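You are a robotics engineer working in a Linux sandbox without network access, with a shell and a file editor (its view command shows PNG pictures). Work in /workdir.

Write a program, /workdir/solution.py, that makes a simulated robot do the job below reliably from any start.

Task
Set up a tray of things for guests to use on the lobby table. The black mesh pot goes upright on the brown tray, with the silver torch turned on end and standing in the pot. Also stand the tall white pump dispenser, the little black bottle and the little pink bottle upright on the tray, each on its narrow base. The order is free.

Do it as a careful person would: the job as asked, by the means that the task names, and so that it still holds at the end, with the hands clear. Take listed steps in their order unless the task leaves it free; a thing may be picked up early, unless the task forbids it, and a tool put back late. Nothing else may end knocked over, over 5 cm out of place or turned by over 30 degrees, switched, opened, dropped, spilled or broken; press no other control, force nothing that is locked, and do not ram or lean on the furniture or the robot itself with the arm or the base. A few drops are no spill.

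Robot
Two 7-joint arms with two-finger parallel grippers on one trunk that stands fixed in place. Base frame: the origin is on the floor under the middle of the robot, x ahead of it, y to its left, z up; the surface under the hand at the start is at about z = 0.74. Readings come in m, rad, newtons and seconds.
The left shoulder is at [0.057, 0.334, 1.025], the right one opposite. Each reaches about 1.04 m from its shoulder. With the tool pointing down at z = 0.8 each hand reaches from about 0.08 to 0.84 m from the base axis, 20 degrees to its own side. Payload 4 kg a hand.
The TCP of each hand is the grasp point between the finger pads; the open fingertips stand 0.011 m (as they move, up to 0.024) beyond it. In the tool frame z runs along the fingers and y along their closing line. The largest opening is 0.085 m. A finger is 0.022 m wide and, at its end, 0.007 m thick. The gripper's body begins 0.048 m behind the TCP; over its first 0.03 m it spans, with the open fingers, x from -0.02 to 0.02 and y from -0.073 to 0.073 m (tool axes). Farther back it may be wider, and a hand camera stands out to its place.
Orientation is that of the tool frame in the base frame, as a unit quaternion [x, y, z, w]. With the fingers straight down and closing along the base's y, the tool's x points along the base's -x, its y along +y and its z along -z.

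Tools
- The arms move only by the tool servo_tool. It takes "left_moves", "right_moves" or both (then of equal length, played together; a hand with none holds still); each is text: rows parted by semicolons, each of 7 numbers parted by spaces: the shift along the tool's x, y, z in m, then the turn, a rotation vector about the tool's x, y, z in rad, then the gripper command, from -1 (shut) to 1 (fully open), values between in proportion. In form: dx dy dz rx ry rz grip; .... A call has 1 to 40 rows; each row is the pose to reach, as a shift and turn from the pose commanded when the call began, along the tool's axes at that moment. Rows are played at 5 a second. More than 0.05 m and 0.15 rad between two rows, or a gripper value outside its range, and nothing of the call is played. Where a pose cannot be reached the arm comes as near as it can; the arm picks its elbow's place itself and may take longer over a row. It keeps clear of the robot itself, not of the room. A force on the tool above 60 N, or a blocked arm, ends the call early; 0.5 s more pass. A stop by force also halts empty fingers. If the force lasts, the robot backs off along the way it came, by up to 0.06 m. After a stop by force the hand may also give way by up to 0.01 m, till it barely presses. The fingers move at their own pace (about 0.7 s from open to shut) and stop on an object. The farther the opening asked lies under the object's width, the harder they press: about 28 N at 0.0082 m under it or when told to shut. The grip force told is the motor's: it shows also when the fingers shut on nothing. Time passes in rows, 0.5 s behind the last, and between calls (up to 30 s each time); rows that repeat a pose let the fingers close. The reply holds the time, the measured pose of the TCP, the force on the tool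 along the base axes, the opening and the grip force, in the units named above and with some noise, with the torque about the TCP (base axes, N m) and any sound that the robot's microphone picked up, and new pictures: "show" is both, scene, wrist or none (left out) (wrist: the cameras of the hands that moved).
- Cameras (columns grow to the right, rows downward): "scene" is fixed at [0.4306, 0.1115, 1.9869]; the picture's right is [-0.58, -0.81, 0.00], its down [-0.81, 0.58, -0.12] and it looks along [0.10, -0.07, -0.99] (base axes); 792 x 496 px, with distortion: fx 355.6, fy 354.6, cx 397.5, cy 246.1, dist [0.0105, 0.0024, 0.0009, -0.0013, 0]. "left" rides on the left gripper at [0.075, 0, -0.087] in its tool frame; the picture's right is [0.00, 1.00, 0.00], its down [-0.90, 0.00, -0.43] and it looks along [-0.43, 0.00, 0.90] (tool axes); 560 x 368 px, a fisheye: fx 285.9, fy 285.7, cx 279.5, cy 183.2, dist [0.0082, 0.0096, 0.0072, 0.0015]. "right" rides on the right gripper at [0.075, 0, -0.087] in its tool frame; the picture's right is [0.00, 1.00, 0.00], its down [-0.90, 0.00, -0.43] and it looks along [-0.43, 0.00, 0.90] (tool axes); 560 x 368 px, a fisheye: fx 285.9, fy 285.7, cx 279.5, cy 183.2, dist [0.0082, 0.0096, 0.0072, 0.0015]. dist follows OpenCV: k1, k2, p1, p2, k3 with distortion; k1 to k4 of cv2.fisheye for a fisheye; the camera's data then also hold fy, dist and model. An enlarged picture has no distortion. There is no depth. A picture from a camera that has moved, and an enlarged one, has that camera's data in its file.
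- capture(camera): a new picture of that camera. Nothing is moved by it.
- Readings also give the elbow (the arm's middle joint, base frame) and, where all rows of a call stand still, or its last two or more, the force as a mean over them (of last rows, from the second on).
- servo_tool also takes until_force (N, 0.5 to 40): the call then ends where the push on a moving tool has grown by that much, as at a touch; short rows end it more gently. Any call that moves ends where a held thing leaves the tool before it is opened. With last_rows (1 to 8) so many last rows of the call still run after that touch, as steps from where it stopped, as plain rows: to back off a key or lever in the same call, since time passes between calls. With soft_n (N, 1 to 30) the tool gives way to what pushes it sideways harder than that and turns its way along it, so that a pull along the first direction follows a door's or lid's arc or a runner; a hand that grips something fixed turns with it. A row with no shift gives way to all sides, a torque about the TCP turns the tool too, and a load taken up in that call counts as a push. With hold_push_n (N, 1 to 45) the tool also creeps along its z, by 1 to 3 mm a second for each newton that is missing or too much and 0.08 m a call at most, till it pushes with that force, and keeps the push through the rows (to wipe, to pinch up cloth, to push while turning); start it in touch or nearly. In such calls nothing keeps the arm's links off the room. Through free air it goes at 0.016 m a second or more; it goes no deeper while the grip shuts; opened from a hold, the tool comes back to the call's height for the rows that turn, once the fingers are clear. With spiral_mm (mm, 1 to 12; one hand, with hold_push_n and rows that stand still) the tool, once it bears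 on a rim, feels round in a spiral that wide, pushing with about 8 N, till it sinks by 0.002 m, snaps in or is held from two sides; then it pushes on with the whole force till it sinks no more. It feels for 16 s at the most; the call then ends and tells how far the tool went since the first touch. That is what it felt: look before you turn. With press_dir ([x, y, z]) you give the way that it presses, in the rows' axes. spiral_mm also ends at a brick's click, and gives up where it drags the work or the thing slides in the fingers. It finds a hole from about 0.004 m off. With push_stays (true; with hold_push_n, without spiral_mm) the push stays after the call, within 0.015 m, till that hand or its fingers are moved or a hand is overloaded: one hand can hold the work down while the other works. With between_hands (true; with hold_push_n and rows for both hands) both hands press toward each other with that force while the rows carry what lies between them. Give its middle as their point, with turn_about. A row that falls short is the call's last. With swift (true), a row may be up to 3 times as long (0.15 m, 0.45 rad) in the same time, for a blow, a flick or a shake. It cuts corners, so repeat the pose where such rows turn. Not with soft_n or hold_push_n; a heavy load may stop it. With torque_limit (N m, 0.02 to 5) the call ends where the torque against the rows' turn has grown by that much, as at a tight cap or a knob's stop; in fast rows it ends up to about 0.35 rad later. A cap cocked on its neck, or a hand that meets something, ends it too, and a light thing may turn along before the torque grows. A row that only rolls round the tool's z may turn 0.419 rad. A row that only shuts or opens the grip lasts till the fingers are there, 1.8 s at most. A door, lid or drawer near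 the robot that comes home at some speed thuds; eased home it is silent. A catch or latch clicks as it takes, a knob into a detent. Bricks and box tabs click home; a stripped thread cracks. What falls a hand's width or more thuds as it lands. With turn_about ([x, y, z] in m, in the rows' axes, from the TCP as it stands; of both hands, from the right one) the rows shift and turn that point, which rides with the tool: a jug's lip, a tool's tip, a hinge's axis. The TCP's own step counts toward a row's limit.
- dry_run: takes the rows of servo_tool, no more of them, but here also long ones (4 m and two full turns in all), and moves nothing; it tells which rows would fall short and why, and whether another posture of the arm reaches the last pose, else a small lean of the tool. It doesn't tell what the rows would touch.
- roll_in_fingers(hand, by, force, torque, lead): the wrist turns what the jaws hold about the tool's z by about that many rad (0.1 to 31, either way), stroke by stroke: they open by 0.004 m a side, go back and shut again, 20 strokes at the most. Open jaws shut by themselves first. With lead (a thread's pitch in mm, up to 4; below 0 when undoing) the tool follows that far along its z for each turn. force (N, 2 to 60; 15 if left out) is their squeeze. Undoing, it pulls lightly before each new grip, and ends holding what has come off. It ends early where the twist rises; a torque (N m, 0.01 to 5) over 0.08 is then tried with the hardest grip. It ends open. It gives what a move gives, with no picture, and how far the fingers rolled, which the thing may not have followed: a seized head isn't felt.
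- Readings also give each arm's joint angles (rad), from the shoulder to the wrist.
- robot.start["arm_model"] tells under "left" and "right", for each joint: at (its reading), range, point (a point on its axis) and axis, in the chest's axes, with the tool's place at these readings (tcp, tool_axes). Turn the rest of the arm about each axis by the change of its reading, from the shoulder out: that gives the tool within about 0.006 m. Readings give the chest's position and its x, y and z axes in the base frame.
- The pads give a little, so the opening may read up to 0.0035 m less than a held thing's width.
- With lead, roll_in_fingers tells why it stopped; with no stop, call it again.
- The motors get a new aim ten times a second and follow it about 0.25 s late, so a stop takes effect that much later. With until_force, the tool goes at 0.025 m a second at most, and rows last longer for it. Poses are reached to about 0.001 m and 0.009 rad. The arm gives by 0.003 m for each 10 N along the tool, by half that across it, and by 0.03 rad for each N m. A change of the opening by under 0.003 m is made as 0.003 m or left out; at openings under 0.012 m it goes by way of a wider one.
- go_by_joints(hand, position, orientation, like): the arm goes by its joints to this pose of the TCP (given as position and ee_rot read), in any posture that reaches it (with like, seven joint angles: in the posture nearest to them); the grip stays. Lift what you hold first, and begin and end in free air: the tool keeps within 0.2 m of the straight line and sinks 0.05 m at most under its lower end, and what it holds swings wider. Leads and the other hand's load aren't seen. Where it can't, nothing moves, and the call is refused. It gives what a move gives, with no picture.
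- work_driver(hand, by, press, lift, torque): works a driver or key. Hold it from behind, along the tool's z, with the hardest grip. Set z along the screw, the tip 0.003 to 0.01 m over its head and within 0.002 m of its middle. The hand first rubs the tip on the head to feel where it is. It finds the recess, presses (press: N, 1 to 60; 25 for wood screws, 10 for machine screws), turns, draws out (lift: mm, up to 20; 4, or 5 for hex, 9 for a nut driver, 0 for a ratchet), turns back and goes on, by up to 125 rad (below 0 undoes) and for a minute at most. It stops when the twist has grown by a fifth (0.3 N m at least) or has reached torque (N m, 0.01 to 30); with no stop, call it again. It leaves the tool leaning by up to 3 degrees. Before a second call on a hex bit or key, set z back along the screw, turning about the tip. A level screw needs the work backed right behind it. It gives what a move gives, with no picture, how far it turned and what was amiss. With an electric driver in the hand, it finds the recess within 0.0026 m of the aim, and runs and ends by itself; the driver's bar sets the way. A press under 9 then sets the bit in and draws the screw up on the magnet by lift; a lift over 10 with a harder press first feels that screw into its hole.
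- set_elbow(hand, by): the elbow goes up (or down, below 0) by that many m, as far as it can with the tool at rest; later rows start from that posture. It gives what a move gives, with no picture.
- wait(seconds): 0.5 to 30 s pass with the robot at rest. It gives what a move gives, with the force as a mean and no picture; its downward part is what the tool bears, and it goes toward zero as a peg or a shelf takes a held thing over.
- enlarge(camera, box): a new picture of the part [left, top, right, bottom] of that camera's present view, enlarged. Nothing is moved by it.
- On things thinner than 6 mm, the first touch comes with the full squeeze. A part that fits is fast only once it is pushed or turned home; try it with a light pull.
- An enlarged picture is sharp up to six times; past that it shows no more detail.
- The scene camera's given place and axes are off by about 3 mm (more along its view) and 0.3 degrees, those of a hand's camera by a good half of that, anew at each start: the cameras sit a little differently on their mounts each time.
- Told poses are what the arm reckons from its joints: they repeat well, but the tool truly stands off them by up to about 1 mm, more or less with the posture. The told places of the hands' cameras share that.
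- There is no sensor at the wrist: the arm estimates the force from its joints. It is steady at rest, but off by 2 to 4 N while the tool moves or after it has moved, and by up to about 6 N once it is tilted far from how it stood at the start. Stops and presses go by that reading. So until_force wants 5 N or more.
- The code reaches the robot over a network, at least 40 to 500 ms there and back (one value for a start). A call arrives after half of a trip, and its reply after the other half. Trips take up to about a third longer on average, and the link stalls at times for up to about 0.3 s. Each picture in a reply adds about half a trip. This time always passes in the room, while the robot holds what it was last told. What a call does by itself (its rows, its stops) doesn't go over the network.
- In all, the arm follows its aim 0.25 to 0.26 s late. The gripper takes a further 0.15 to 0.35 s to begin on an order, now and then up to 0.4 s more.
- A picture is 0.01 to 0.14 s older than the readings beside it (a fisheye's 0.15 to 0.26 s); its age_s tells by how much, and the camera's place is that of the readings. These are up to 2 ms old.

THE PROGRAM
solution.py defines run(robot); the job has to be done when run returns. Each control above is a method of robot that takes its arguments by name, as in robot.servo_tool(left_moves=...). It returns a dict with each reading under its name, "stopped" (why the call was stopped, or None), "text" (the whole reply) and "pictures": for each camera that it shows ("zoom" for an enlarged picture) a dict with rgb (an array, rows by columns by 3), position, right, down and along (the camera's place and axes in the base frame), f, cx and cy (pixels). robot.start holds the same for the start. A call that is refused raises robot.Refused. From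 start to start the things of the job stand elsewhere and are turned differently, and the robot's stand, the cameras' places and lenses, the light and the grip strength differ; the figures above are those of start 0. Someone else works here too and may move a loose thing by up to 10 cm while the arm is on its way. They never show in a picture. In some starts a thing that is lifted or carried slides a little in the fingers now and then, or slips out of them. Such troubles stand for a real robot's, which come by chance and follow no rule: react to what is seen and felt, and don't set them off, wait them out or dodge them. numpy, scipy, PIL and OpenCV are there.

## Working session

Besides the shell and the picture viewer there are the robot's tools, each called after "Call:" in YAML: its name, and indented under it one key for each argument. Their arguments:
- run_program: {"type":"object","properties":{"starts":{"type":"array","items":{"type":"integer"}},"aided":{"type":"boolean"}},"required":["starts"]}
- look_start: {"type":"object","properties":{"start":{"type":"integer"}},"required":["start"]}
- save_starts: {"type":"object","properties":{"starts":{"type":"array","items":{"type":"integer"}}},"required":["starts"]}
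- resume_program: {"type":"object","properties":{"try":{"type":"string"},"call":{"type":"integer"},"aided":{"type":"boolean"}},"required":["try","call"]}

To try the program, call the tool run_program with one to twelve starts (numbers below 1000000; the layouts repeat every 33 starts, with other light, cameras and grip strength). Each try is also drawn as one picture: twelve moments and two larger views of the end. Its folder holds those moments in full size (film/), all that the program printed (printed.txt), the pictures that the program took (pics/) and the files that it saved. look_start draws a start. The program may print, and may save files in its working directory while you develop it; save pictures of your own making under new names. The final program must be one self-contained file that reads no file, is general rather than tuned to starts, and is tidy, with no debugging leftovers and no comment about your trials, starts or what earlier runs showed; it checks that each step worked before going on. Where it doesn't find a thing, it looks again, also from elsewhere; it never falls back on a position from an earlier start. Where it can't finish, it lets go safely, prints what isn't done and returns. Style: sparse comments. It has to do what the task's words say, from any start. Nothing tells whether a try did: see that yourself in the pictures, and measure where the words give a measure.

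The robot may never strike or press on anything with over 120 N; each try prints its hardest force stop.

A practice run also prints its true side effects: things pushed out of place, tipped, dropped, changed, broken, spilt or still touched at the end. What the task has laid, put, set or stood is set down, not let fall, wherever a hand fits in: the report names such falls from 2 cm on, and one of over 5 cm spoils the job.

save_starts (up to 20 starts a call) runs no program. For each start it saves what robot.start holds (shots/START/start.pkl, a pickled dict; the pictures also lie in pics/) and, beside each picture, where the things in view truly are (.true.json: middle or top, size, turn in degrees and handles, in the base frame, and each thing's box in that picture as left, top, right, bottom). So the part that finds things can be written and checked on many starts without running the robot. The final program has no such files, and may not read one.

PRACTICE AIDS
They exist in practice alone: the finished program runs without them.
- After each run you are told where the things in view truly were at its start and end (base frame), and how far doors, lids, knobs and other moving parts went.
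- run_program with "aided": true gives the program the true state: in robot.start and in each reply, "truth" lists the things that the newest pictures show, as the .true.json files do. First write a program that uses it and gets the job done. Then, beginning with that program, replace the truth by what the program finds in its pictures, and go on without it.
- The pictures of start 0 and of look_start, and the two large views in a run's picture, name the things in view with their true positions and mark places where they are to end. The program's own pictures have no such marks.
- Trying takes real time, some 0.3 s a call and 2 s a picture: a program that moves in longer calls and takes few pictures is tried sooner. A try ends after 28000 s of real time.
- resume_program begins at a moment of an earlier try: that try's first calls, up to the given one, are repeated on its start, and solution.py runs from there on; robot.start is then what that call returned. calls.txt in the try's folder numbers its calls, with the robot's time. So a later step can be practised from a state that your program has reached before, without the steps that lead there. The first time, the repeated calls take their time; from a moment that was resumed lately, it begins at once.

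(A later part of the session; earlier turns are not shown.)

Call:
run_program:
  starts: [100,101,103,104,105,106]
  aided: true

```text
start 100: the program ran to its end; ended at 231 s after 140 calls; force stops 0; side effects: none; picture: runs/008_start100/film.png
truly, at the start (base frame, m): pen pot middle [0.563, 0.237, 0.789], turned -110.0 degrees; guest room tray middle [0.574, 0.002, 0.75], turned 86.0 degrees; torch middle [0.328, 0.075, 0.762], turned 116.0 degrees; hand gel pump bottle middle [0.838, 0.182, 0.825], turned 0.0 degrees; shoe spray bottle middle [0.397, -0.196, 0.787], turned 43.0 degrees; lotion bottle middle [0.295, -0.193, 0.787], turned 178.0 degrees
truly, at the end (base frame, m): pen pot middle [0.614, 0.083, 0.793], turned -132.0 degrees; guest room tray middle [0.574, 0.002, 0.75], turned 86.0 degrees; torch middle [0.61, 0.085, 0.83], turned -27.0 degrees; hand gel pump bottle middle [0.614, -0.073, 0.829], turned -24.0 degrees; shoe spray bottle middle [0.517, 0.019, 0.791], turned 80.0 degrees; lotion bottle middle [0.509, -0.102, 0.791], turned -158.0 degrees
truly, parts that move: hand gel pump slides from 0 (shut) to 14 (open) mm: -0 at the start, -0 to -0 on the way, -0 at the end
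-1.3 -0.9] 
  down True dz 0.0012 rel [-0.009  0.037  0.04 ] tilt 1 yaw -131.0 foot 0.744 op 0.0064 F [-0.2 -0.9  1.8] stopped in row 14 (left hand): the force on the tool changed by as much as was asked; the commanded pose now lies on the row's line, as far along as the tool got
  left [0.614, 0.083, 0.793] 0 [0.744, 0.842]
torch right [0.12 1.13 1.   0.  ]
 shut rel [-0.03   0.001  0.025] tilt 0 yaw 116.0 foot 0.74 op 0.0296 F [ 1.1 -1.4  0.8] 
  lift True rel [-0.03  -0.     0.024] tilt 0 yaw 116.0 foot 0.811 op 0.0296 F [ 0.4  0.2 -2.7] 
  via True rel [-0.031  0.     0.025] tilt 47 yaw 123.0 foot 0.876 op 0.0296 F [-0.8 -0.6 -1.1] 
  over True rel [-0.031  0.001  0.024] tilt 93 yaw -35.0 foot 0.864 op 0.0296 F [ 0.  -1.2 -0.3] 
  down True dz -0.0010 rel [-0.03   0.001  0.025] tilt 93 yaw -32.0 foot 0.746 op 0.0296 F [-0.1 -1.1  2.2] stopped in row 17 (right hand): the force on the tool changed by as much as was asked; the commanded pose now lies on the row's line, as far along as the tool got
  left [0.61, 0.085, 0.83] 93 [0.745, 0.915]
black left [0.06 0.35 1.   0.  ]
 shut rel [-0.003  0.001  0.009] tilt 0 yaw 43.0 foot 0.74 op 0.0316 F [0.7 0.6 2.5] 
  lift True rel [-0.003  0.     0.009] tilt 0 yaw 43.0 foot 0.777 op 0.0316 F [ 0.7 -0.3  1.1] 
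  via True rel [-0.003  0.     0.01 ] tilt 0 yaw 62.0 foot 0.778 op 0.0316 F [ 0.6 -1.9 -0.1] 
  over True rel [-0.003 -0.     0.009] tilt 0 yaw 80.0 foot 0.777 op 0.0316 F [ 1.2 -1.1 -1.4] 
  down True dz 0.0006 rel [-0.004 -0.     0.008] tilt 0 yaw 80.0 foot 0.744 op 0.0316 F [ 0.3 -0.9  1.1] stopped in row 15 (left hand): the force on the tool changed by as much as was asked; the commanded pose now lies on the row's line, as far along as the tool got
  left [0.517, 0.019, 0.791] 0 [0.744, 0.839]
pink left [0.06 0.7  1.   0.  ]
 shut rel [-0.006 -0.     0.007] tilt 0 yaw 178.0 foot 0.74 op 0.0312 F [0.7 1.3 1.2] 
  lift True rel [-0.006  0.     0.007] tilt 0 yaw 178.0 foot 0.778 op 0.0312 F [ 0.8 -0.6 -0.8] 
  via True rel [-0.006  0.001  0.007] tilt 0 yaw -170.0 foot 0.778 op 0.0312 F [ 1.3 -0.1  0.9] 
  over True rel [-0.006  0.     0.007] tilt 0 yaw -158.0 foot 0.778 op 0.0312 F [1.1 0.  0.8] 
  down True dz -0.0002 rel [-0.006  0.     0.007] tilt 0 yaw -158.0 foot 0.744 op 0.0312 F [1.3 0.3 1.1] stopped in row 17 (left hand): the force on the tool changed by as much as was asked; the commanded pose now lies on the row's line, as far along as the tool got
  left [0.509, -0.102, 0.791] 0 [0.744, 0.839]

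start 101: the program ran to its end; ended at 222 s after 141 calls; force stops 0; side effects: none; picture: runs/008_start101/film.png
truly, at the start (base frame, m): pen pot middle [0.554, 0.253, 0.789], turned -56.0 degrees; guest room tray middle [0.585, -0.024, 0.75], turned -88.0 degrees; torch middle [0.38, 0.197, 0.762], turned 70.0 degrees; hand gel pump bottle middle [0.811, -0.026, 0.825], turned 31.0 degrees; shoe spray bottle middle [0.5, -0.339, 0.787], turned -111.0 degrees; lotion bottle middle [0.426, -0.2, 0.787], turned 100.0 degrees; hand gel pump middle [0.816, -0.034, 0.934], slid to -0.0 (shut 0.0, open 0.014)
truly, at the end (base frame, m): pen pot middle [0.62, 0.065, 0.793], turned -73.0 degrees; guest room tray middle [0.585, -0.024, 0.75], turned -88.0 degrees; torch middle [0.62, 0.07, 0.83], turned -87.0 degrees; hand gel pump bottle middle [0.633, -0.094, 0.829], turned 19.0 degrees; shoe spray bottle middle [0.527, -0.013, 0.791], turned -51.0 degrees; lotion bottle middle [0.531, -0.134, 0.791], turned 113.0 degrees
truly, parts that move: hand gel pump slides from 0 (shut) to 14 (open) mm: -0 at the start, -0 to -0 on the way, -0 at the end
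] 
  down True dz 0.0043 rel [-0.005  0.036  0.041] tilt 6 yaw -76.0 foot 0.743 op 0.0051 F [-0.4 -0.8 -0.2] stopped in row 13 (left hand): the force on the tool changed by as much as was asked; the commanded pose now lies on the row's line, as far along as the tool got
  left [0.62, 0.065, 0.793] 0 [0.744, 0.842]
torch left [0.12 1.4  1.   0.  ]
 shut rel [-0.036  0.     0.015] tilt 0 yaw 69.0 foot 0.74 op 0.0297 F [1.4 0.2 0.1] 
  lift True rel [-0.036  0.     0.015] tilt 0 yaw 69.0 foot 0.811 op 0.0297 F [ 0.6  0.6 -2.2] 
  via True rel [-0.036  0.001  0.015] tilt 47 yaw 73.0 foot 0.878 op 0.0297 F [-0.7  0.6 -3.6] 
  over True rel [-0.036  0.001  0.014] tilt 93 yaw -83.0 foot 0.864 op 0.0297 F [ 1.   0.3 -4.9] 
  down True dz -0.0008 rel [-0.036  0.001  0.015] tilt 93 yaw -86.0 foot 0.745 op 0.0297 F [-2.   0.3 -1.4] stopped in row 17 (left hand): the force on the tool changed by as much as was asked; the commanded pose now lies on the row's line, as far along as the tool got
  left [0.62, 0.07, 0.83] 93 [0.745, 0.915]
black right [0.06 0.7  1.   0.  ]
 shut rel [-0.006 -0.     0.008] tilt 0 yaw -110.0 foot 0.74 op 0.0313 F [-2.7  0.7  0.4] 
  lift True rel [-0.006 -0.001  0.007] tilt 0 yaw -110.0 foot 0.779 op 0.0313 F [-1.2 -0.4 -2.5] 
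  via True rel [-0.006 -0.     0.007] tilt 0 yaw -81.0 foot 0.778 op 0.0313 F [-1.  -2.8 -2.4] 
  over True rel [-0.006 -0.001  0.007] tilt 0 yaw -51.0 foot 0.779 op 0.0313 F [ 0.1 -1.7 -1.5] 
  down True dz -0.0007 rel [-0.006 -0.001  0.008] tilt 0 yaw -51.0 foot 0.744 op 0.0313 F [-0.4 -1.2  1.6] stopped in row 16 (right hand): the force on the tool changed by as much as was asked; the commanded pose now lies on the row's line, as far along as the tool got
  left [0.527, -0.013, 0.791] 0 [0.744, 0.839]
pink left [0.06 0.7  1.   0.  ]
 shut rel [-0.006  0.     0.007] tilt 0 yaw 101.0 foot 0.74 op 0.0316 F [-1.5  0.6  1. ] 
  lift True rel [-0.005 -0.     0.007] tilt 0 yaw 101.0 foot 0.778 op 0.0316 F [-0.9 -0.6  0. ] 
  via True rel [-0.006  0.     0.007] tilt 0 yaw 107.0 foot 0.778 op 0.0316 F [ 0.  -0.8 -0.8] 
  over True rel [-0.005 -0.     0.007] tilt 0 yaw 113.0 foot 0.778 op 0.0316 F [-1.6  0.9  1.1] 
  down True dz -0.0006 rel [-0.006  0.     0.007] tilt 0 yaw 113.0 foot 0.744 op 0.0316 F [-0.6 -1.3 -0.4] stopped in row 17 (left hand): the force on the tool changed by as much as was asked; the commanded pose now lies on the row's line, as far along as the tool got
  left [0.531, -0.134, 0.791] 0 [0.744, 0.839]

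start 103: the program ran to its end; ended at 260 s after 133 calls; force stops 0; side effects: none; picture: runs/008_start103/film.png
truly, at the start (base frame, m): pen pot middle [0.728, 0.295, 0.789], turned -80.0 degrees; guest room tray middle [0.535, 0.058, 0.75], turned 64.0 degrees; torch middle [0.386, 0.338, 0.762], turned 99.0 degrees; hand gel pump bottle middle [0.795, 0.044, 0.825], turned 64.0 degrees; shoe spray bottle middle [0.242, -0.137, 0.787], turned 71.0 degrees; lotion bottle middle [0.414, -0.253, 0.787], turned -170.0 degrees; hand gel pump middle [0.803, 0.04, 0.934], slid to -0.0 (shut 0.0, open 0.014)
truly, at the end (base frame, m): pen pot middle [0.539, -0.011, 0.793], turned -138.0 degrees; guest room tray middle [0.535, 0.058, 0.75], turned 64.0 degrees; torch middle [0.387, 0.333, 0.762], turned 97.0 degrees; hand gel pump bottle middle [0.618, 0.124, 0.829], turned 76.0 degrees; shoe spray bottle middle [0.488, 0.094, 0.791], turned 118.0 degrees; lotion bottle middle [0.436, -0.012, 0.791], turned -118.0 degrees
truly, parts that move: hand gel pump slides from 0 (shut) to 14 (open) mm: -0 at the start, -0 to -0 on the way, -0 at the end
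]
pot left [ 0.09  0.26  1.   -1.  ]
 shut rel [-0.008  0.036  0.04 ] tilt 1 yaw -76.0 foot 0.74 op 0.0056 F [1.7 0.5 2.6] 
  lift True rel [-0.008  0.036  0.04 ] tilt 1 yaw -76.0 foot 0.777 op 0.0056 F [ 0.3  1.4 -1. ] 
  via True rel [-0.008  0.036  0.041] tilt 1 yaw -107.0 foot 0.776 op 0.0056 F [ 3.3  1.6 -0.5] 
  over True rel [-0.008  0.036  0.041] tilt 1 yaw -138.0 foot 0.777 op 0.0056 F [-0.1  3.3  0.3] 
  down True dz 0.0011 rel [-0.008  0.036  0.04 ] tilt 1 yaw -138.0 foot 0.744 op 0.0056 F [0.7 2.1 1.5] stopped in row 15 (left hand): the force on the tool changed by as much as was asked; the commanded pose now lies on the row's line, as far along as the tool got
  left [0.539, -0.011, 0.793] 0 [0.744, 0.842]
torch right [0.12 1.13 1.   0.  ]
 shut rel [-0.031  0.001  0.024] tilt 0 yaw 98.0 foot 0.74 op 0.0296 F [ 1.9  0.5 -0.9] 
  lift False rel [0.008 0.001 0.085] tilt 0 yaw 97.0 foot 0.74 op 0.0 F [ 0.   1.5 -2.7] stopped in row 5 (right hand): the held thing left the tool; the commanded pose is now the measured one
black left [0.06 0.35 1.   0.  ]
 shut rel [-0.003 -0.     0.008] tilt 0 yaw 71.0 foot 0.74 op 0.0316 F [-0.4  2.3  1.9] 
  lift True rel [-0.003  0.     0.008] tilt 0 yaw 71.0 foot 0.777 op 0.0316 F [ 0.2  1.8 -0.3] 
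  via True rel [-0.004 -0.     0.011] tilt 0 yaw 94.0 foot 0.775 op 0.0312 F [-1.3  0.1  0.5] 
  over True rel [-0.004 -0.     0.011] tilt 0 yaw 118.0 foot 0.775 op 0.0312 F [-2.2  1.1 -0.7] 
  down True dz 0.0032 rel [-0.004  0.     0.01 ] tilt 0 yaw 118.0 foot 0.744 op 0.0312 F [0.5 1.8 2.5] stopped in row 14 (left hand): the force on the tool changed by as much as was asked; the commanded pose now lies on the row's line, as far along as the tool got
  left [0.488, 0.094, 0.791] 0 [0.744, 0.839]
pink right [0.06 0.35 1.   0.  ]
 shut rel [-0.003  0.001  0.008] tilt 0 yaw -169.0 foot 0.74 op 0.0316 F [ 0.7 -0.9  1.5] 
  lift True rel [-0.003  0.001  0.009] tilt 0 yaw -169.0 foot 0.777 op 0.0316 F [ 0.8 -0.4 -0.9] 
  via True rel [-0.003  0.001  0.009] tilt 0 yaw -146.0 foot 0.777 op 0.0316 F [-0.2 -0.3 -0.6] 
  over True rel [-0.003  0.001  0.008] tilt 0 yaw -122.0 foot 0.778 op 0.0316 F [ 0.6 -0.8 -0.2] 
  down True dz 0.0037 rel [-0.004  0.001  0.011] tilt 0 yaw -118.0 foot 0.744 op 0.0312 F [ 0.1 -0.1  0.1] stopped in row 13 (right hand): the force on the tool changed by as much as was asked; the commanded pose now lies on the row's line, as far along as the tool got
  left [0.436, -0.012, 0.791] 0 [0.744, 0.839]

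start 104: the program ran to its end; ended at 204 s after 141 calls; force stops 0; side effects: none; picture: runs/008_start104/film.png
truly, at the start (base frame, m): pen pot middle [0.479, 0.333, 0.789], turned 80.0 degrees; guest room tray middle [0.674, 0.059, 0.75], turned -27.0 degrees; torch middle [0.42, 0.182, 0.762], turned 80.0 degrees; hand gel pump bottle middle [0.836, 0.282, 0.825], turned 58.0 degrees; shoe spray bottle middle [0.42, 0.012, 0.787], turned 33.0 degrees; lotion bottle middle [0.493, -0.138, 0.787], turned 104.0 degrees
truly, at the end (base frame, m): pen pot middle [0.636, 0.117, 0.793], turned 61.0 degrees; guest room tray middle [0.674, 0.059, 0.75], turned -27.0 degrees; torch middle [0.635, 0.121, 0.83], turned -75.0 degrees; hand gel pump bottle middle [0.78, 0.056, 0.829], turned 34.0 degrees; shoe spray bottle middle [0.658, 0.001, 0.791], turned -3.0 degrees; lotion bottle middle [0.552, 0.056, 0.791], turned 127.0 degrees
truly, parts that move: hand gel pump slides from 0 (shut) to 14 (open) mm: -0 at the start, -0 to -0 on the way, -0 at the end
0.9] 
  down True dz -0.0001 rel [-0.006  0.037  0.041] tilt 1 yaw 60.0 foot 0.744 op 0.0064 F [ 0.1 -0.4  1.6] stopped in row 15 (left hand): the force on the tool changed by as much as was asked; the commanded pose now lies on the row's line, as far along as the tool got
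  left [0.636, 0.117, 0.793] 0 [0.744, 0.842]
torch left [ 0.12  1.4  -1.    0.  ]
 shut rel [ 0.036 -0.     0.015] tilt 0 yaw 80.0 foot 0.74 op 0.0301 F [ 1.2 -0.6  2.2] 
  lift True rel [ 0.036 -0.001  0.015] tilt 0 yaw 80.0 foot 0.811 op 0.0296 F [-0.7  0.2 -2.4] 
  via True rel [ 0.036 -0.001  0.015] tilt 47 yaw 84.0 foot 0.878 op 0.0296 F [-1.6  0.7 -2.4] 
  over True rel [ 0.036 -0.001  0.015] tilt 93 yaw -79.0 foot 0.865 op 0.0296 F [-1.7  0.9 -3.7] 
  down True dz -0.0015 rel [ 0.036 -0.001  0.015] tilt 93 yaw -81.0 foot 0.746 op 0.0296 F [-2.4  0.9  0.2] stopped in row 17 (left hand): the force on the tool changed by as much as was asked; the commanded pose now lies on the row's line, as far along as the tool got
  left [0.635, 0.121, 0.83] 93 [0.745, 0.915]
black right [0.06 0.35 1.   0.  ]
 shut rel [-0.003 -0.     0.009] tilt 0 yaw 33.0 foot 0.74 op 0.0317 F [ 1.6 -1.9  0.8] 
  lift True rel [-0.003 -0.     0.009] tilt 0 yaw 33.0 foot 0.779 op 0.0317 F [ 0.3 -1.3 -0.6] 
  via True rel [-0.003 -0.     0.009] tilt 0 yaw 16.0 foot 0.779 op 0.0317 F [-1.   1.5 -1.1] 
  over True rel [-0.004 -0.     0.009] tilt 0 yaw -3.0 foot 0.778 op 0.0317 F [-1.6 -0.8  0.5] 
  down True dz -0.0005 rel [-0.003  0.     0.008] tilt 0 yaw -3.0 foot 0.744 op 0.0317 F [0.5 0.1 0.3] stopped in row 17 (right hand): the force on the tool changed by as much as was asked; the commanded pose now lies on the row's line, as far along as the tool got
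  left [0.658, 0.001, 0.791] 0 [0.744, 0.839]
pink left [0.06 0.35 1.   0.  ]
 shut rel [-0.003 -0.001  0.008] tilt 0 yaw 104.0 foot 0.74 op 0.0317 F [-0.5  0.5  2. ] 
  lift True rel [-0.003 -0.     0.008] tilt 0 yaw 104.0 foot 0.777 op 0.0317 F [ 0.  -0.5 -0.8] 
  via True rel [-0.003 -0.     0.008] tilt 0 yaw 115.0 foot 0.778 op 0.0317 F [-0.5 -0.5 -0.3] 
  over True rel [-0.003 -0.     0.008] tilt 0 yaw 127.0 foot 0.777 op 0.0317 F [ 0.4 -2.5 -0.2] 
  down True dz 0.0004 rel [-0.003 -0.     0.009] tilt 0 yaw 127.0 foot 0.744 op 0.0317 F [ 1.1 -0.5  1.6] stopped in row 16 (left hand): the force on the tool changed by as much as was asked; the commanded pose now lies on the row's line, as far along as the tool got
  left [0.552, 0.056, 0.791] 0 [0.744, 0.839]

start 105: the program ran to its end; ended at 226 s after 140 calls; force stops 0; side effects: guest tray was pushed out of place; picture: runs/008_start105/film.png
truly, at the start (base frame, m): pen pot middle [0.66, 0.154, 0.789], turned -173.0 degrees; guest room tray middle [0.469, 0.038, 0.75], turned 86.0 degrees; torch middle [0.277, 0.071, 0.762], turned 89.0 degrees; hand gel pump bottle middle [0.627, -0.124, 0.825], turned -2.0 degrees; shoe spray bottle middle [0.426, -0.219, 0.787], turned -28.0 degrees; lotion bottle middle [0.216, -0.243, 0.787], turned -50.0 degrees; hand gel pump middle [0.627, -0.133, 0.934], slid to -0.0 (shut 0.0, open 0.014); desk bell middle [0.741, -0.21, 0.771], turned -90.0 degrees
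truly, at the end (base frame, m): pen pot middle [0.606, 0.231, 0.793], turned 154.0 degrees; guest room tray middle [0.536, 0.174, 0.75], turned 61.0 degrees; torch middle [0.609, 0.235, 0.83], turned -124.0 degrees; hand gel pump bottle middle [0.542, 0.09, 0.829], turned -3.0 degrees; shoe spray bottle middle [0.411, 0.054, 0.787], turned -14.0 degrees; lotion bottle middle [0.491, 0.212, 0.791], turned 21.0 degrees
truly, parts that move: hand gel pump slides from 0 (shut) to 14 (open) mm: -0 at the start, -0 to -0 on the way, -0 at the end
3 0.3 1.6] 
  down True dz 0.0012 rel [-0.009  0.037  0.041] tilt 1 yaw 179.0 foot 0.744 op 0.0065 F [ 0.  -0.9  0.8] stopped in row 15 (left hand): the force on the tool changed by as much as was asked; the commanded pose now lies on the row's line, as far along as the tool got
  left [0.508, 0.12, 0.793] 0 [0.744, 0.842]
torch left [0.12 1.4  1.   0.  ]
 shut rel [-0.036  0.     0.015] tilt 0 yaw 89.0 foot 0.74 op 0.0297 F [-0.7 -0.4  1.8] 
  lift True rel [-0.037  0.     0.015] tilt 0 yaw 89.0 foot 0.811 op 0.0297 F [-0.9  1.2 -0.5] 
  via True rel [-0.037  0.001  0.015] tilt 46 yaw 85.0 foot 0.878 op 0.0297 F [-0.3  0.4 -2. ] 
  over True rel [-0.037  0.     0.014] tilt 93 yaw -104.0 foot 0.864 op 0.0297 F [ 0.  -2.9 -0.3] 
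  down True dz -0.0003 rel [-0.037  0.001  0.015] tilt 93 yaw -102.0 foot 0.746 op 0.0297 F [ 0.9 -1.7  2.1] stopped in row 16 (left hand): the force on the tool changed by as much as was asked; the commanded pose now lies on the row's line, as far along as the tool got
  left [0.509, 0.125, 0.83] 93 [0.745, 0.915]
black left [0.06 0.35 1.   0.  ]
 shut rel [-0.003  0.     0.009] tilt 0 yaw -28.0 foot 0.74 op 0.0316 F [-1.3 -0.1  2.3] 
  lift True rel [-0.014  0.     0.037] tilt 0 yaw -27.0 foot 0.748 op 0.0313 F [ 1.2 -1.  -0.6] 
  via True rel [-0.013  0.     0.037] tilt 0 yaw -20.0 foot 0.748 op 0.0313 F [ 0.1 -3.8  0.7] 
  over True rel [-0.014  0.     0.037] tilt 0 yaw -14.0 foot 0.748 op 0.0313 F [-2.8 -1.8  1.6] 
  down True dz 0.0263 rel [-0.013  0.001  0.037] tilt 1 yaw -14.0 foot 0.74 op 0.0313 F [-2.   0.4  3.8] stopped in row 4 (left hand): the force on the tool changed by as much as was asked; the commanded pose now lies on the row's line, as far along as the tool got
  left [0.411, 0.054, 0.787] 0 [0.74, 0.835]
pink left [0.06 0.35 1.   0.  ]
 shut rel [-0.003 -0.001  0.009] tilt 0 yaw -50.0 foot 0.74 op 0.0313 F [0.3 0.  2.4] 
  lift True rel [-0.003 -0.001  0.009] tilt 0 yaw -50.0 foot 0.868 op 0.0313 F [ 0.2 -1.1  1.7] 
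  via True rel [-0.003  0.     0.011] tilt 0 yaw -15.0 foot 0.865 op 0.0313 F [-1.  -0.8 -0.8] 
  over True rel [-0.004  0.     0.011] tilt 0 yaw 21.0 foot 0.865 op 0.0313 F [-0.8 -2.5  1.7] 
  down True dz 0.0027 rel [-0.004 -0.     0.012] tilt 0 yaw 21.0 foot 0.744 op 0.0313 F [-1.5 -0.1  1.2] stopped in row 14 (left hand): the force on the tool changed by as much as was asked; the commanded pose now lies on the row's line, as far along as the tool got
  left [0.491, 0.212, 0.791] 0 [0.744, 0.839]

start 106: the program ran to its end; ended at 191 s after 113 calls; force stops 0; side effects: guest tray was pushed out of place; picture: runs/008_start106/film.png
truly, at the start (base frame, m): pen pot middle [0.287, 0.192, 0.789], turned 76.0 degrees; guest room tray middle [0.466, 0.05, 0.75], turned -90.0 degrees; torch middle [0.246, -0.009, 0.762], turned 89.0 degrees; hand gel pump bottle middle [0.763, 0.154, 0.825], turned 129.0 degrees; shoe spray bottle middle [0.57, -0.276, 0.787], turned -164.0 degrees; lotion bottle middle [0.269, -0.152, 0.787], turned 105.0 degrees; hand gel pump middle [0.77, 0.16, 0.934], slid to -0.0 (shut 0.0, open 0.014)
truly, at the end (base frame, m): pen pot middle [0.372, 0.127, 0.793], turned 71.0 degrees; guest room tray middle [0.391, 0.037, 0.75], turned -99.0 degrees; torch middle [0.246, -0.009, 0.762], turned 89.0 degrees; hand gel pump bottle middle [0.518, 0.013, 0.825], turned -176.0 degrees; shoe spray bottle middle [0.409, -0.075, 0.791], turned -128.0 degrees; lotion bottle middle [0.324, -0.013, 0.791], turned 160.0 degrees
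truly, parts that move: hand gel pump slides from 0 (shut) to 14 (open) mm: -0 at the start, -0 to -0 on the way, -0 at the end
 0.0304 rel [-0.033  0.002  0.041] tilt 4 yaw -173.0 foot 0.741 op 0.0564 F [ 2.1  3.1 -5.4] stopped in row 5 (right hand): the force on the tool changed by as much as was asked; the commanded pose now lies on the row's line, as far along as the tool got
  left [0.518, 0.013, 0.825] 0 [0.74, 0.911]
pot right [ 0.09  0.26  1.   -1.  ]
 shut rel [-0.008  0.036  0.041] tilt 0 yaw 80.0 foot 0.74 op 0.0064 F [-1.  -0.4 -1.2] 
  lift True rel [-0.006  0.036  0.043] tilt 3 yaw 81.0 foot 0.775 op 0.006 F [ 0.5 -0.7 -3.2] 
  via True rel [-0.006  0.037  0.043] tilt 3 yaw 74.0 foot 0.775 op 0.006 F [-1.   0.6 -2.7] 
  over True rel [-0.006  0.037  0.043] tilt 2 yaw 67.0 foot 0.775 op 0.006 F [ 0.2  0.8 -2.4] 
  down True dz 0.0026 rel [-0.006  0.036  0.043] tilt 2 yaw 67.0 foot 0.744 op 0.006 F [-0.6  0.5 -0.6] stopped in row 14 (right hand): the force on the tool changed by as much as was asked; the commanded pose now lies on the row's line, as far along as the tool got
  left [0.372, 0.127, 0.793] 0 [0.744, 0.842]
torch no plan
black right [0.06 0.35 1.   0.  ]
 shut rel [-0.003 -0.     0.009] tilt 0 yaw -164.0 foot 0.74 op 0.0312 F [-0.2 -0.4 -1.1] 
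  lift True rel [-0.003 -0.     0.009] tilt 0 yaw -164.0 foot 0.779 op 0.0312 F [-0.1  0.6 -2.2] 
  via True rel [-0.004 -0.     0.008] tilt 0 yaw -146.0 foot 0.778 op 0.0312 F [ 0.4  0.5 -0.7] 
  over True rel [-0.004  0.001  0.008] tilt 0 yaw -127.0 foot 0.778 op 0.0312 F [ 0.7 -0.1 -2.2] 
  down True dz 0.0032 rel [-0.005 -0.     0.013] tilt 0 yaw -128.0 foot 0.744 op 0.0312 F [-0.3 -0.1 -1. ] stopped in row 13 (right hand): the force on the tool changed by as much as was asked; the commanded pose now lies on the row's line, as far along as the tool got
  left [0.409, -0.075, 0.791] 0 [0.744, 0.839]
pink right [0.06 0.35 1.   0.  ]
 shut rel [-0.003 -0.     0.009] tilt 0 yaw 105.0 foot 0.74 op 0.0316 F [-1.6  0.8  0.1] 
  lift True rel [-0.003 -0.     0.008] tilt 0 yaw 105.0 foot 0.778 op 0.0316 F [-1.2 -1.1 -1.2] 
  via True rel [-0.004  0.     0.009] tilt 0 yaw 132.0 foot 0.777 op 0.0316 F [-1.2  1.6 -1.2] 
  over True rel [-0.006 -0.     0.013] tilt 0 yaw 160.0 foot 0.774 op 0.0312 F [ 0.5  0.1 -1.9] 
  down True dz 0.0042 rel [-0.005 -0.     0.012] tilt 0 yaw 160.0 foot 0.744 op 0.0312 F [-1.1  2.2 -0.2] stopped in row 13 (right hand): the force on the tool changed by as much as was asked; the commanded pose now lies on the row's line, as far along as the tool got
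  left [0.324, -0.013, 0.791] 0 [0.744, 0.839]
```

```bash
cd /workdir; head -6 runs/008_start106/printed.txt | cut -c1-110; head -7 runs/008_start103/printed.txt | cut -c1-110; grep -h MOVED runs/008*/printed.txt; python3 - <<'E'
import pickle,cv2,numpy as np
rows=[]
for r in ('008_start104','008_start105'):
    log,st=pickle.load(open(f'runs/{r}/log.pkl','rb'))
    for n in (('pump','pot','torch') if r[-1]=='4' else ('black','pink')):
        rows.append(np.hstack([cv2.resize(e['pics'][0]['rgb'][:,:,::-1],(336,221),interpolation=cv2.INTER_AREA) for e in log if e['name']==n and e['cam'] in('left','right') and e['tag'] in ('high','back','lift','over','left')]))
cv2.imwrite('v/a.png',np.vstack(rows))
E
```

```text
pump right [0.1  1.22 1.   0.  ]
 shut rel [-0.013 -0.001  0.005] tilt 0 yaw 130.0 foot 0.74 op 0.0576 F [ 0.9  3.7 -2.7] 
  lift True rel [-0.012 -0.001  0.005] tilt 0 yaw 130.0 foot 0.777 op 0.0576 F [ 0.5  3.9 -7.2] 
  via True rel [-0.042  0.002  0.042] tilt 6 yaw 157.0 foot 0.739 op 0.0572 F [2.6 4.6 0.7] 
  over True rel [-0.042  0.002  0.043] tilt 7 yaw -173.0 foot 0.738 op 0.0572 F [5.  1.7 3.8] 
  down True dz 0.0304 rel [-0.033  0.002  0.041] tilt 4 yaw -173.0 foot 0.741 op 0.0564 F [ 2.1  3.1 -5.4] sto
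pump right [0.12 1.4  1.   0.  ]
 shut rel [-0.028 -0.     0.005] tilt 0 yaw 64.0 foot 0.74 op 0.0572 F [ 0.1  0.6 -0.4] 
  lift True rel [-0.028 -0.001  0.005] tilt 0 yaw 64.0 foot 0.777 op 0.0572 F [-0.9  1.3 -3.9] 
  via True rel [-0.028 -0.001  0.005] tilt 0 yaw 70.0 foot 0.777 op 0.0572 F [-0.6  0.8 -3.4] 
  over True rel [-0.029 -0.     0.005] tilt 0 yaw 76.0 foot 0.777 op 0.0572 F [ 0.8  0.4 -4.8] 
  down True dz 0.0007 rel [-0.028 -0.001  0.005] tilt 0 yaw 76.0 foot 0.744 op 0.0572 F [ 0.   1.2 -4. ] stopp
  left [0.618, 0.124, 0.829] 0 [0.744, 0.915]
```

View /workdir/v/a.png

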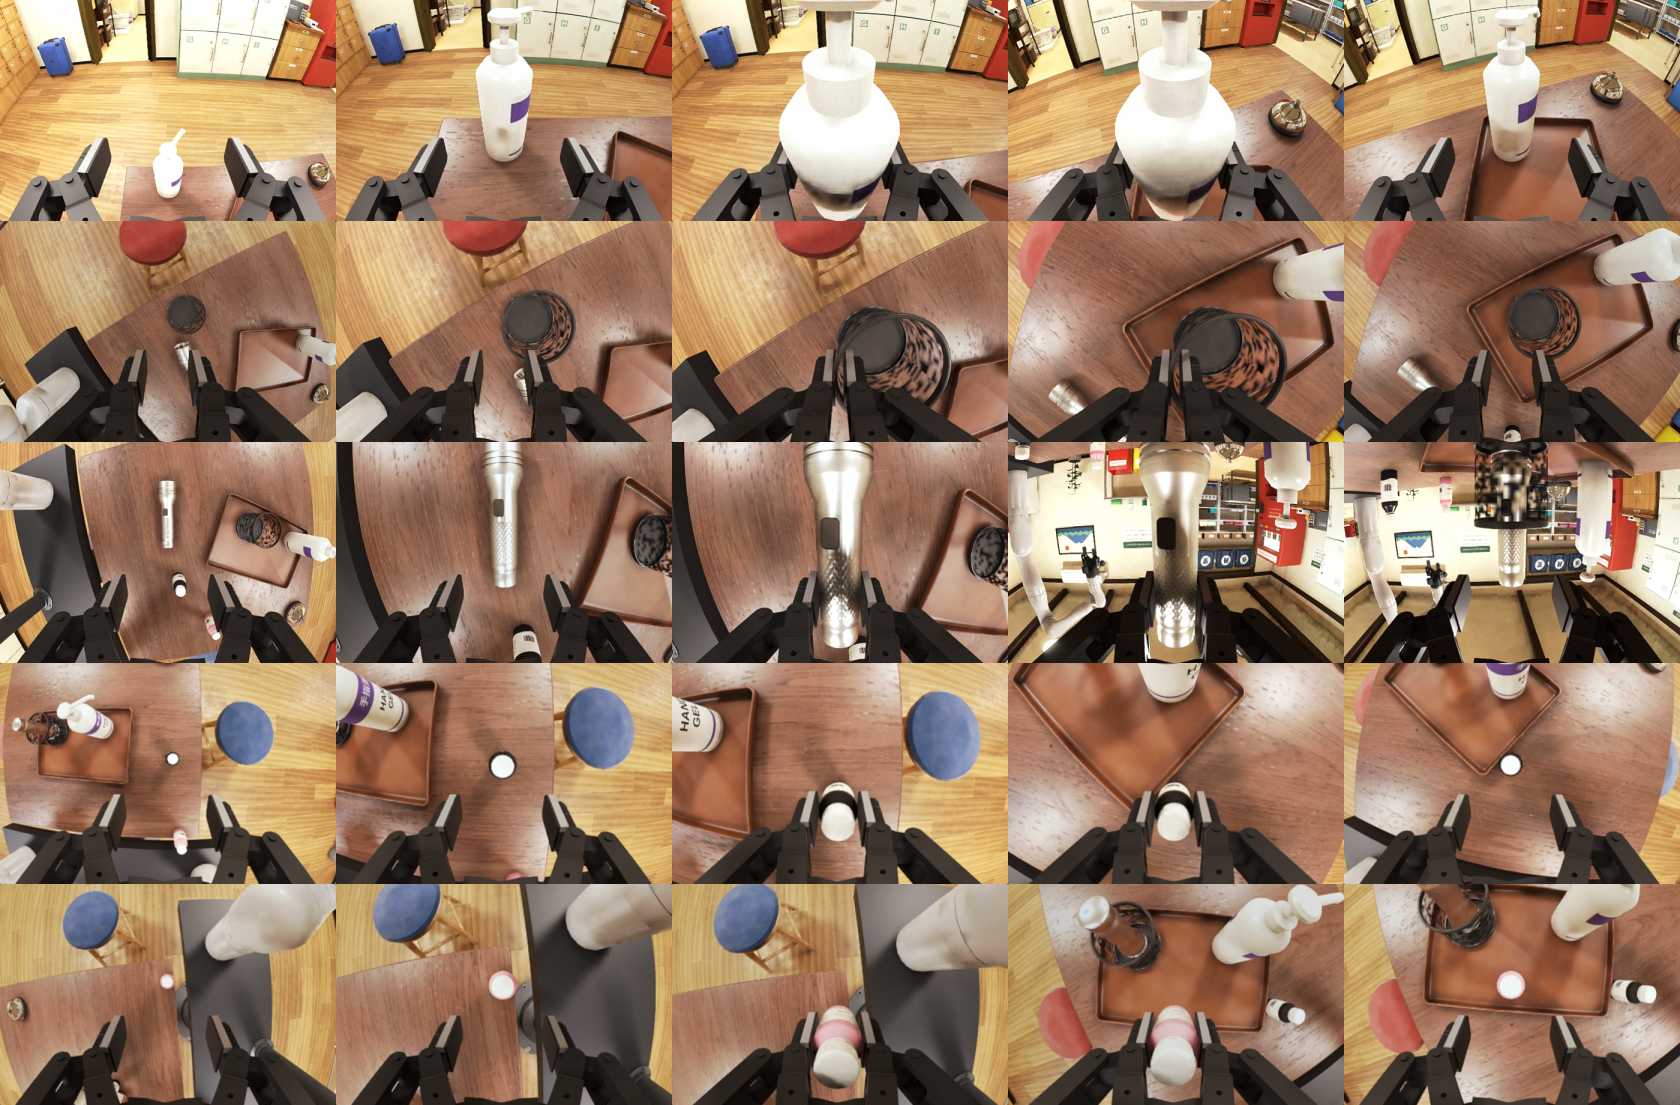

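```bash
cd /workdir; python3 - <<'E'
import pickle,cv2,numpy as np,glob
ims=[]
for r in sorted(glob.glob('runs/008*')):
    log,st=pickle.load(open(f'{r}/log.pkl','rb'))
    e=[e for e in log if e['tag']==('survey' if r[-1] in '013' else 'end') and e['cam']=='overview'][0]
    ims.append(e['pics'][0]['rgb'][:,:,::-1]); print(r,e['pics'][0]['f'],[p['f'] for p in log[0]['pics']][0],ims[-1].shape)
ims=[cv2.resize(i,(792,498))[:,96:696] for i in ims]
cv2.imwrite('v/a.png',np.vstack([np.hstack(ims[:3]),np.hstack(ims[3:])]))
E
```

```text
runs/008_start100 652.0 1163.0 (498, 792, 3)
runs/008_start101 586.0 1045.6 (498, 792, 3)
runs/008_start103 579.9 1033.8 (498, 792, 3)
runs/008_start104 506.8 904.9 (498, 792, 3)
runs/008_start105 639.4 1144.0 (498, 792, 3)
runs/008_start106 737.8 1318.7 (498, 792, 3)
```

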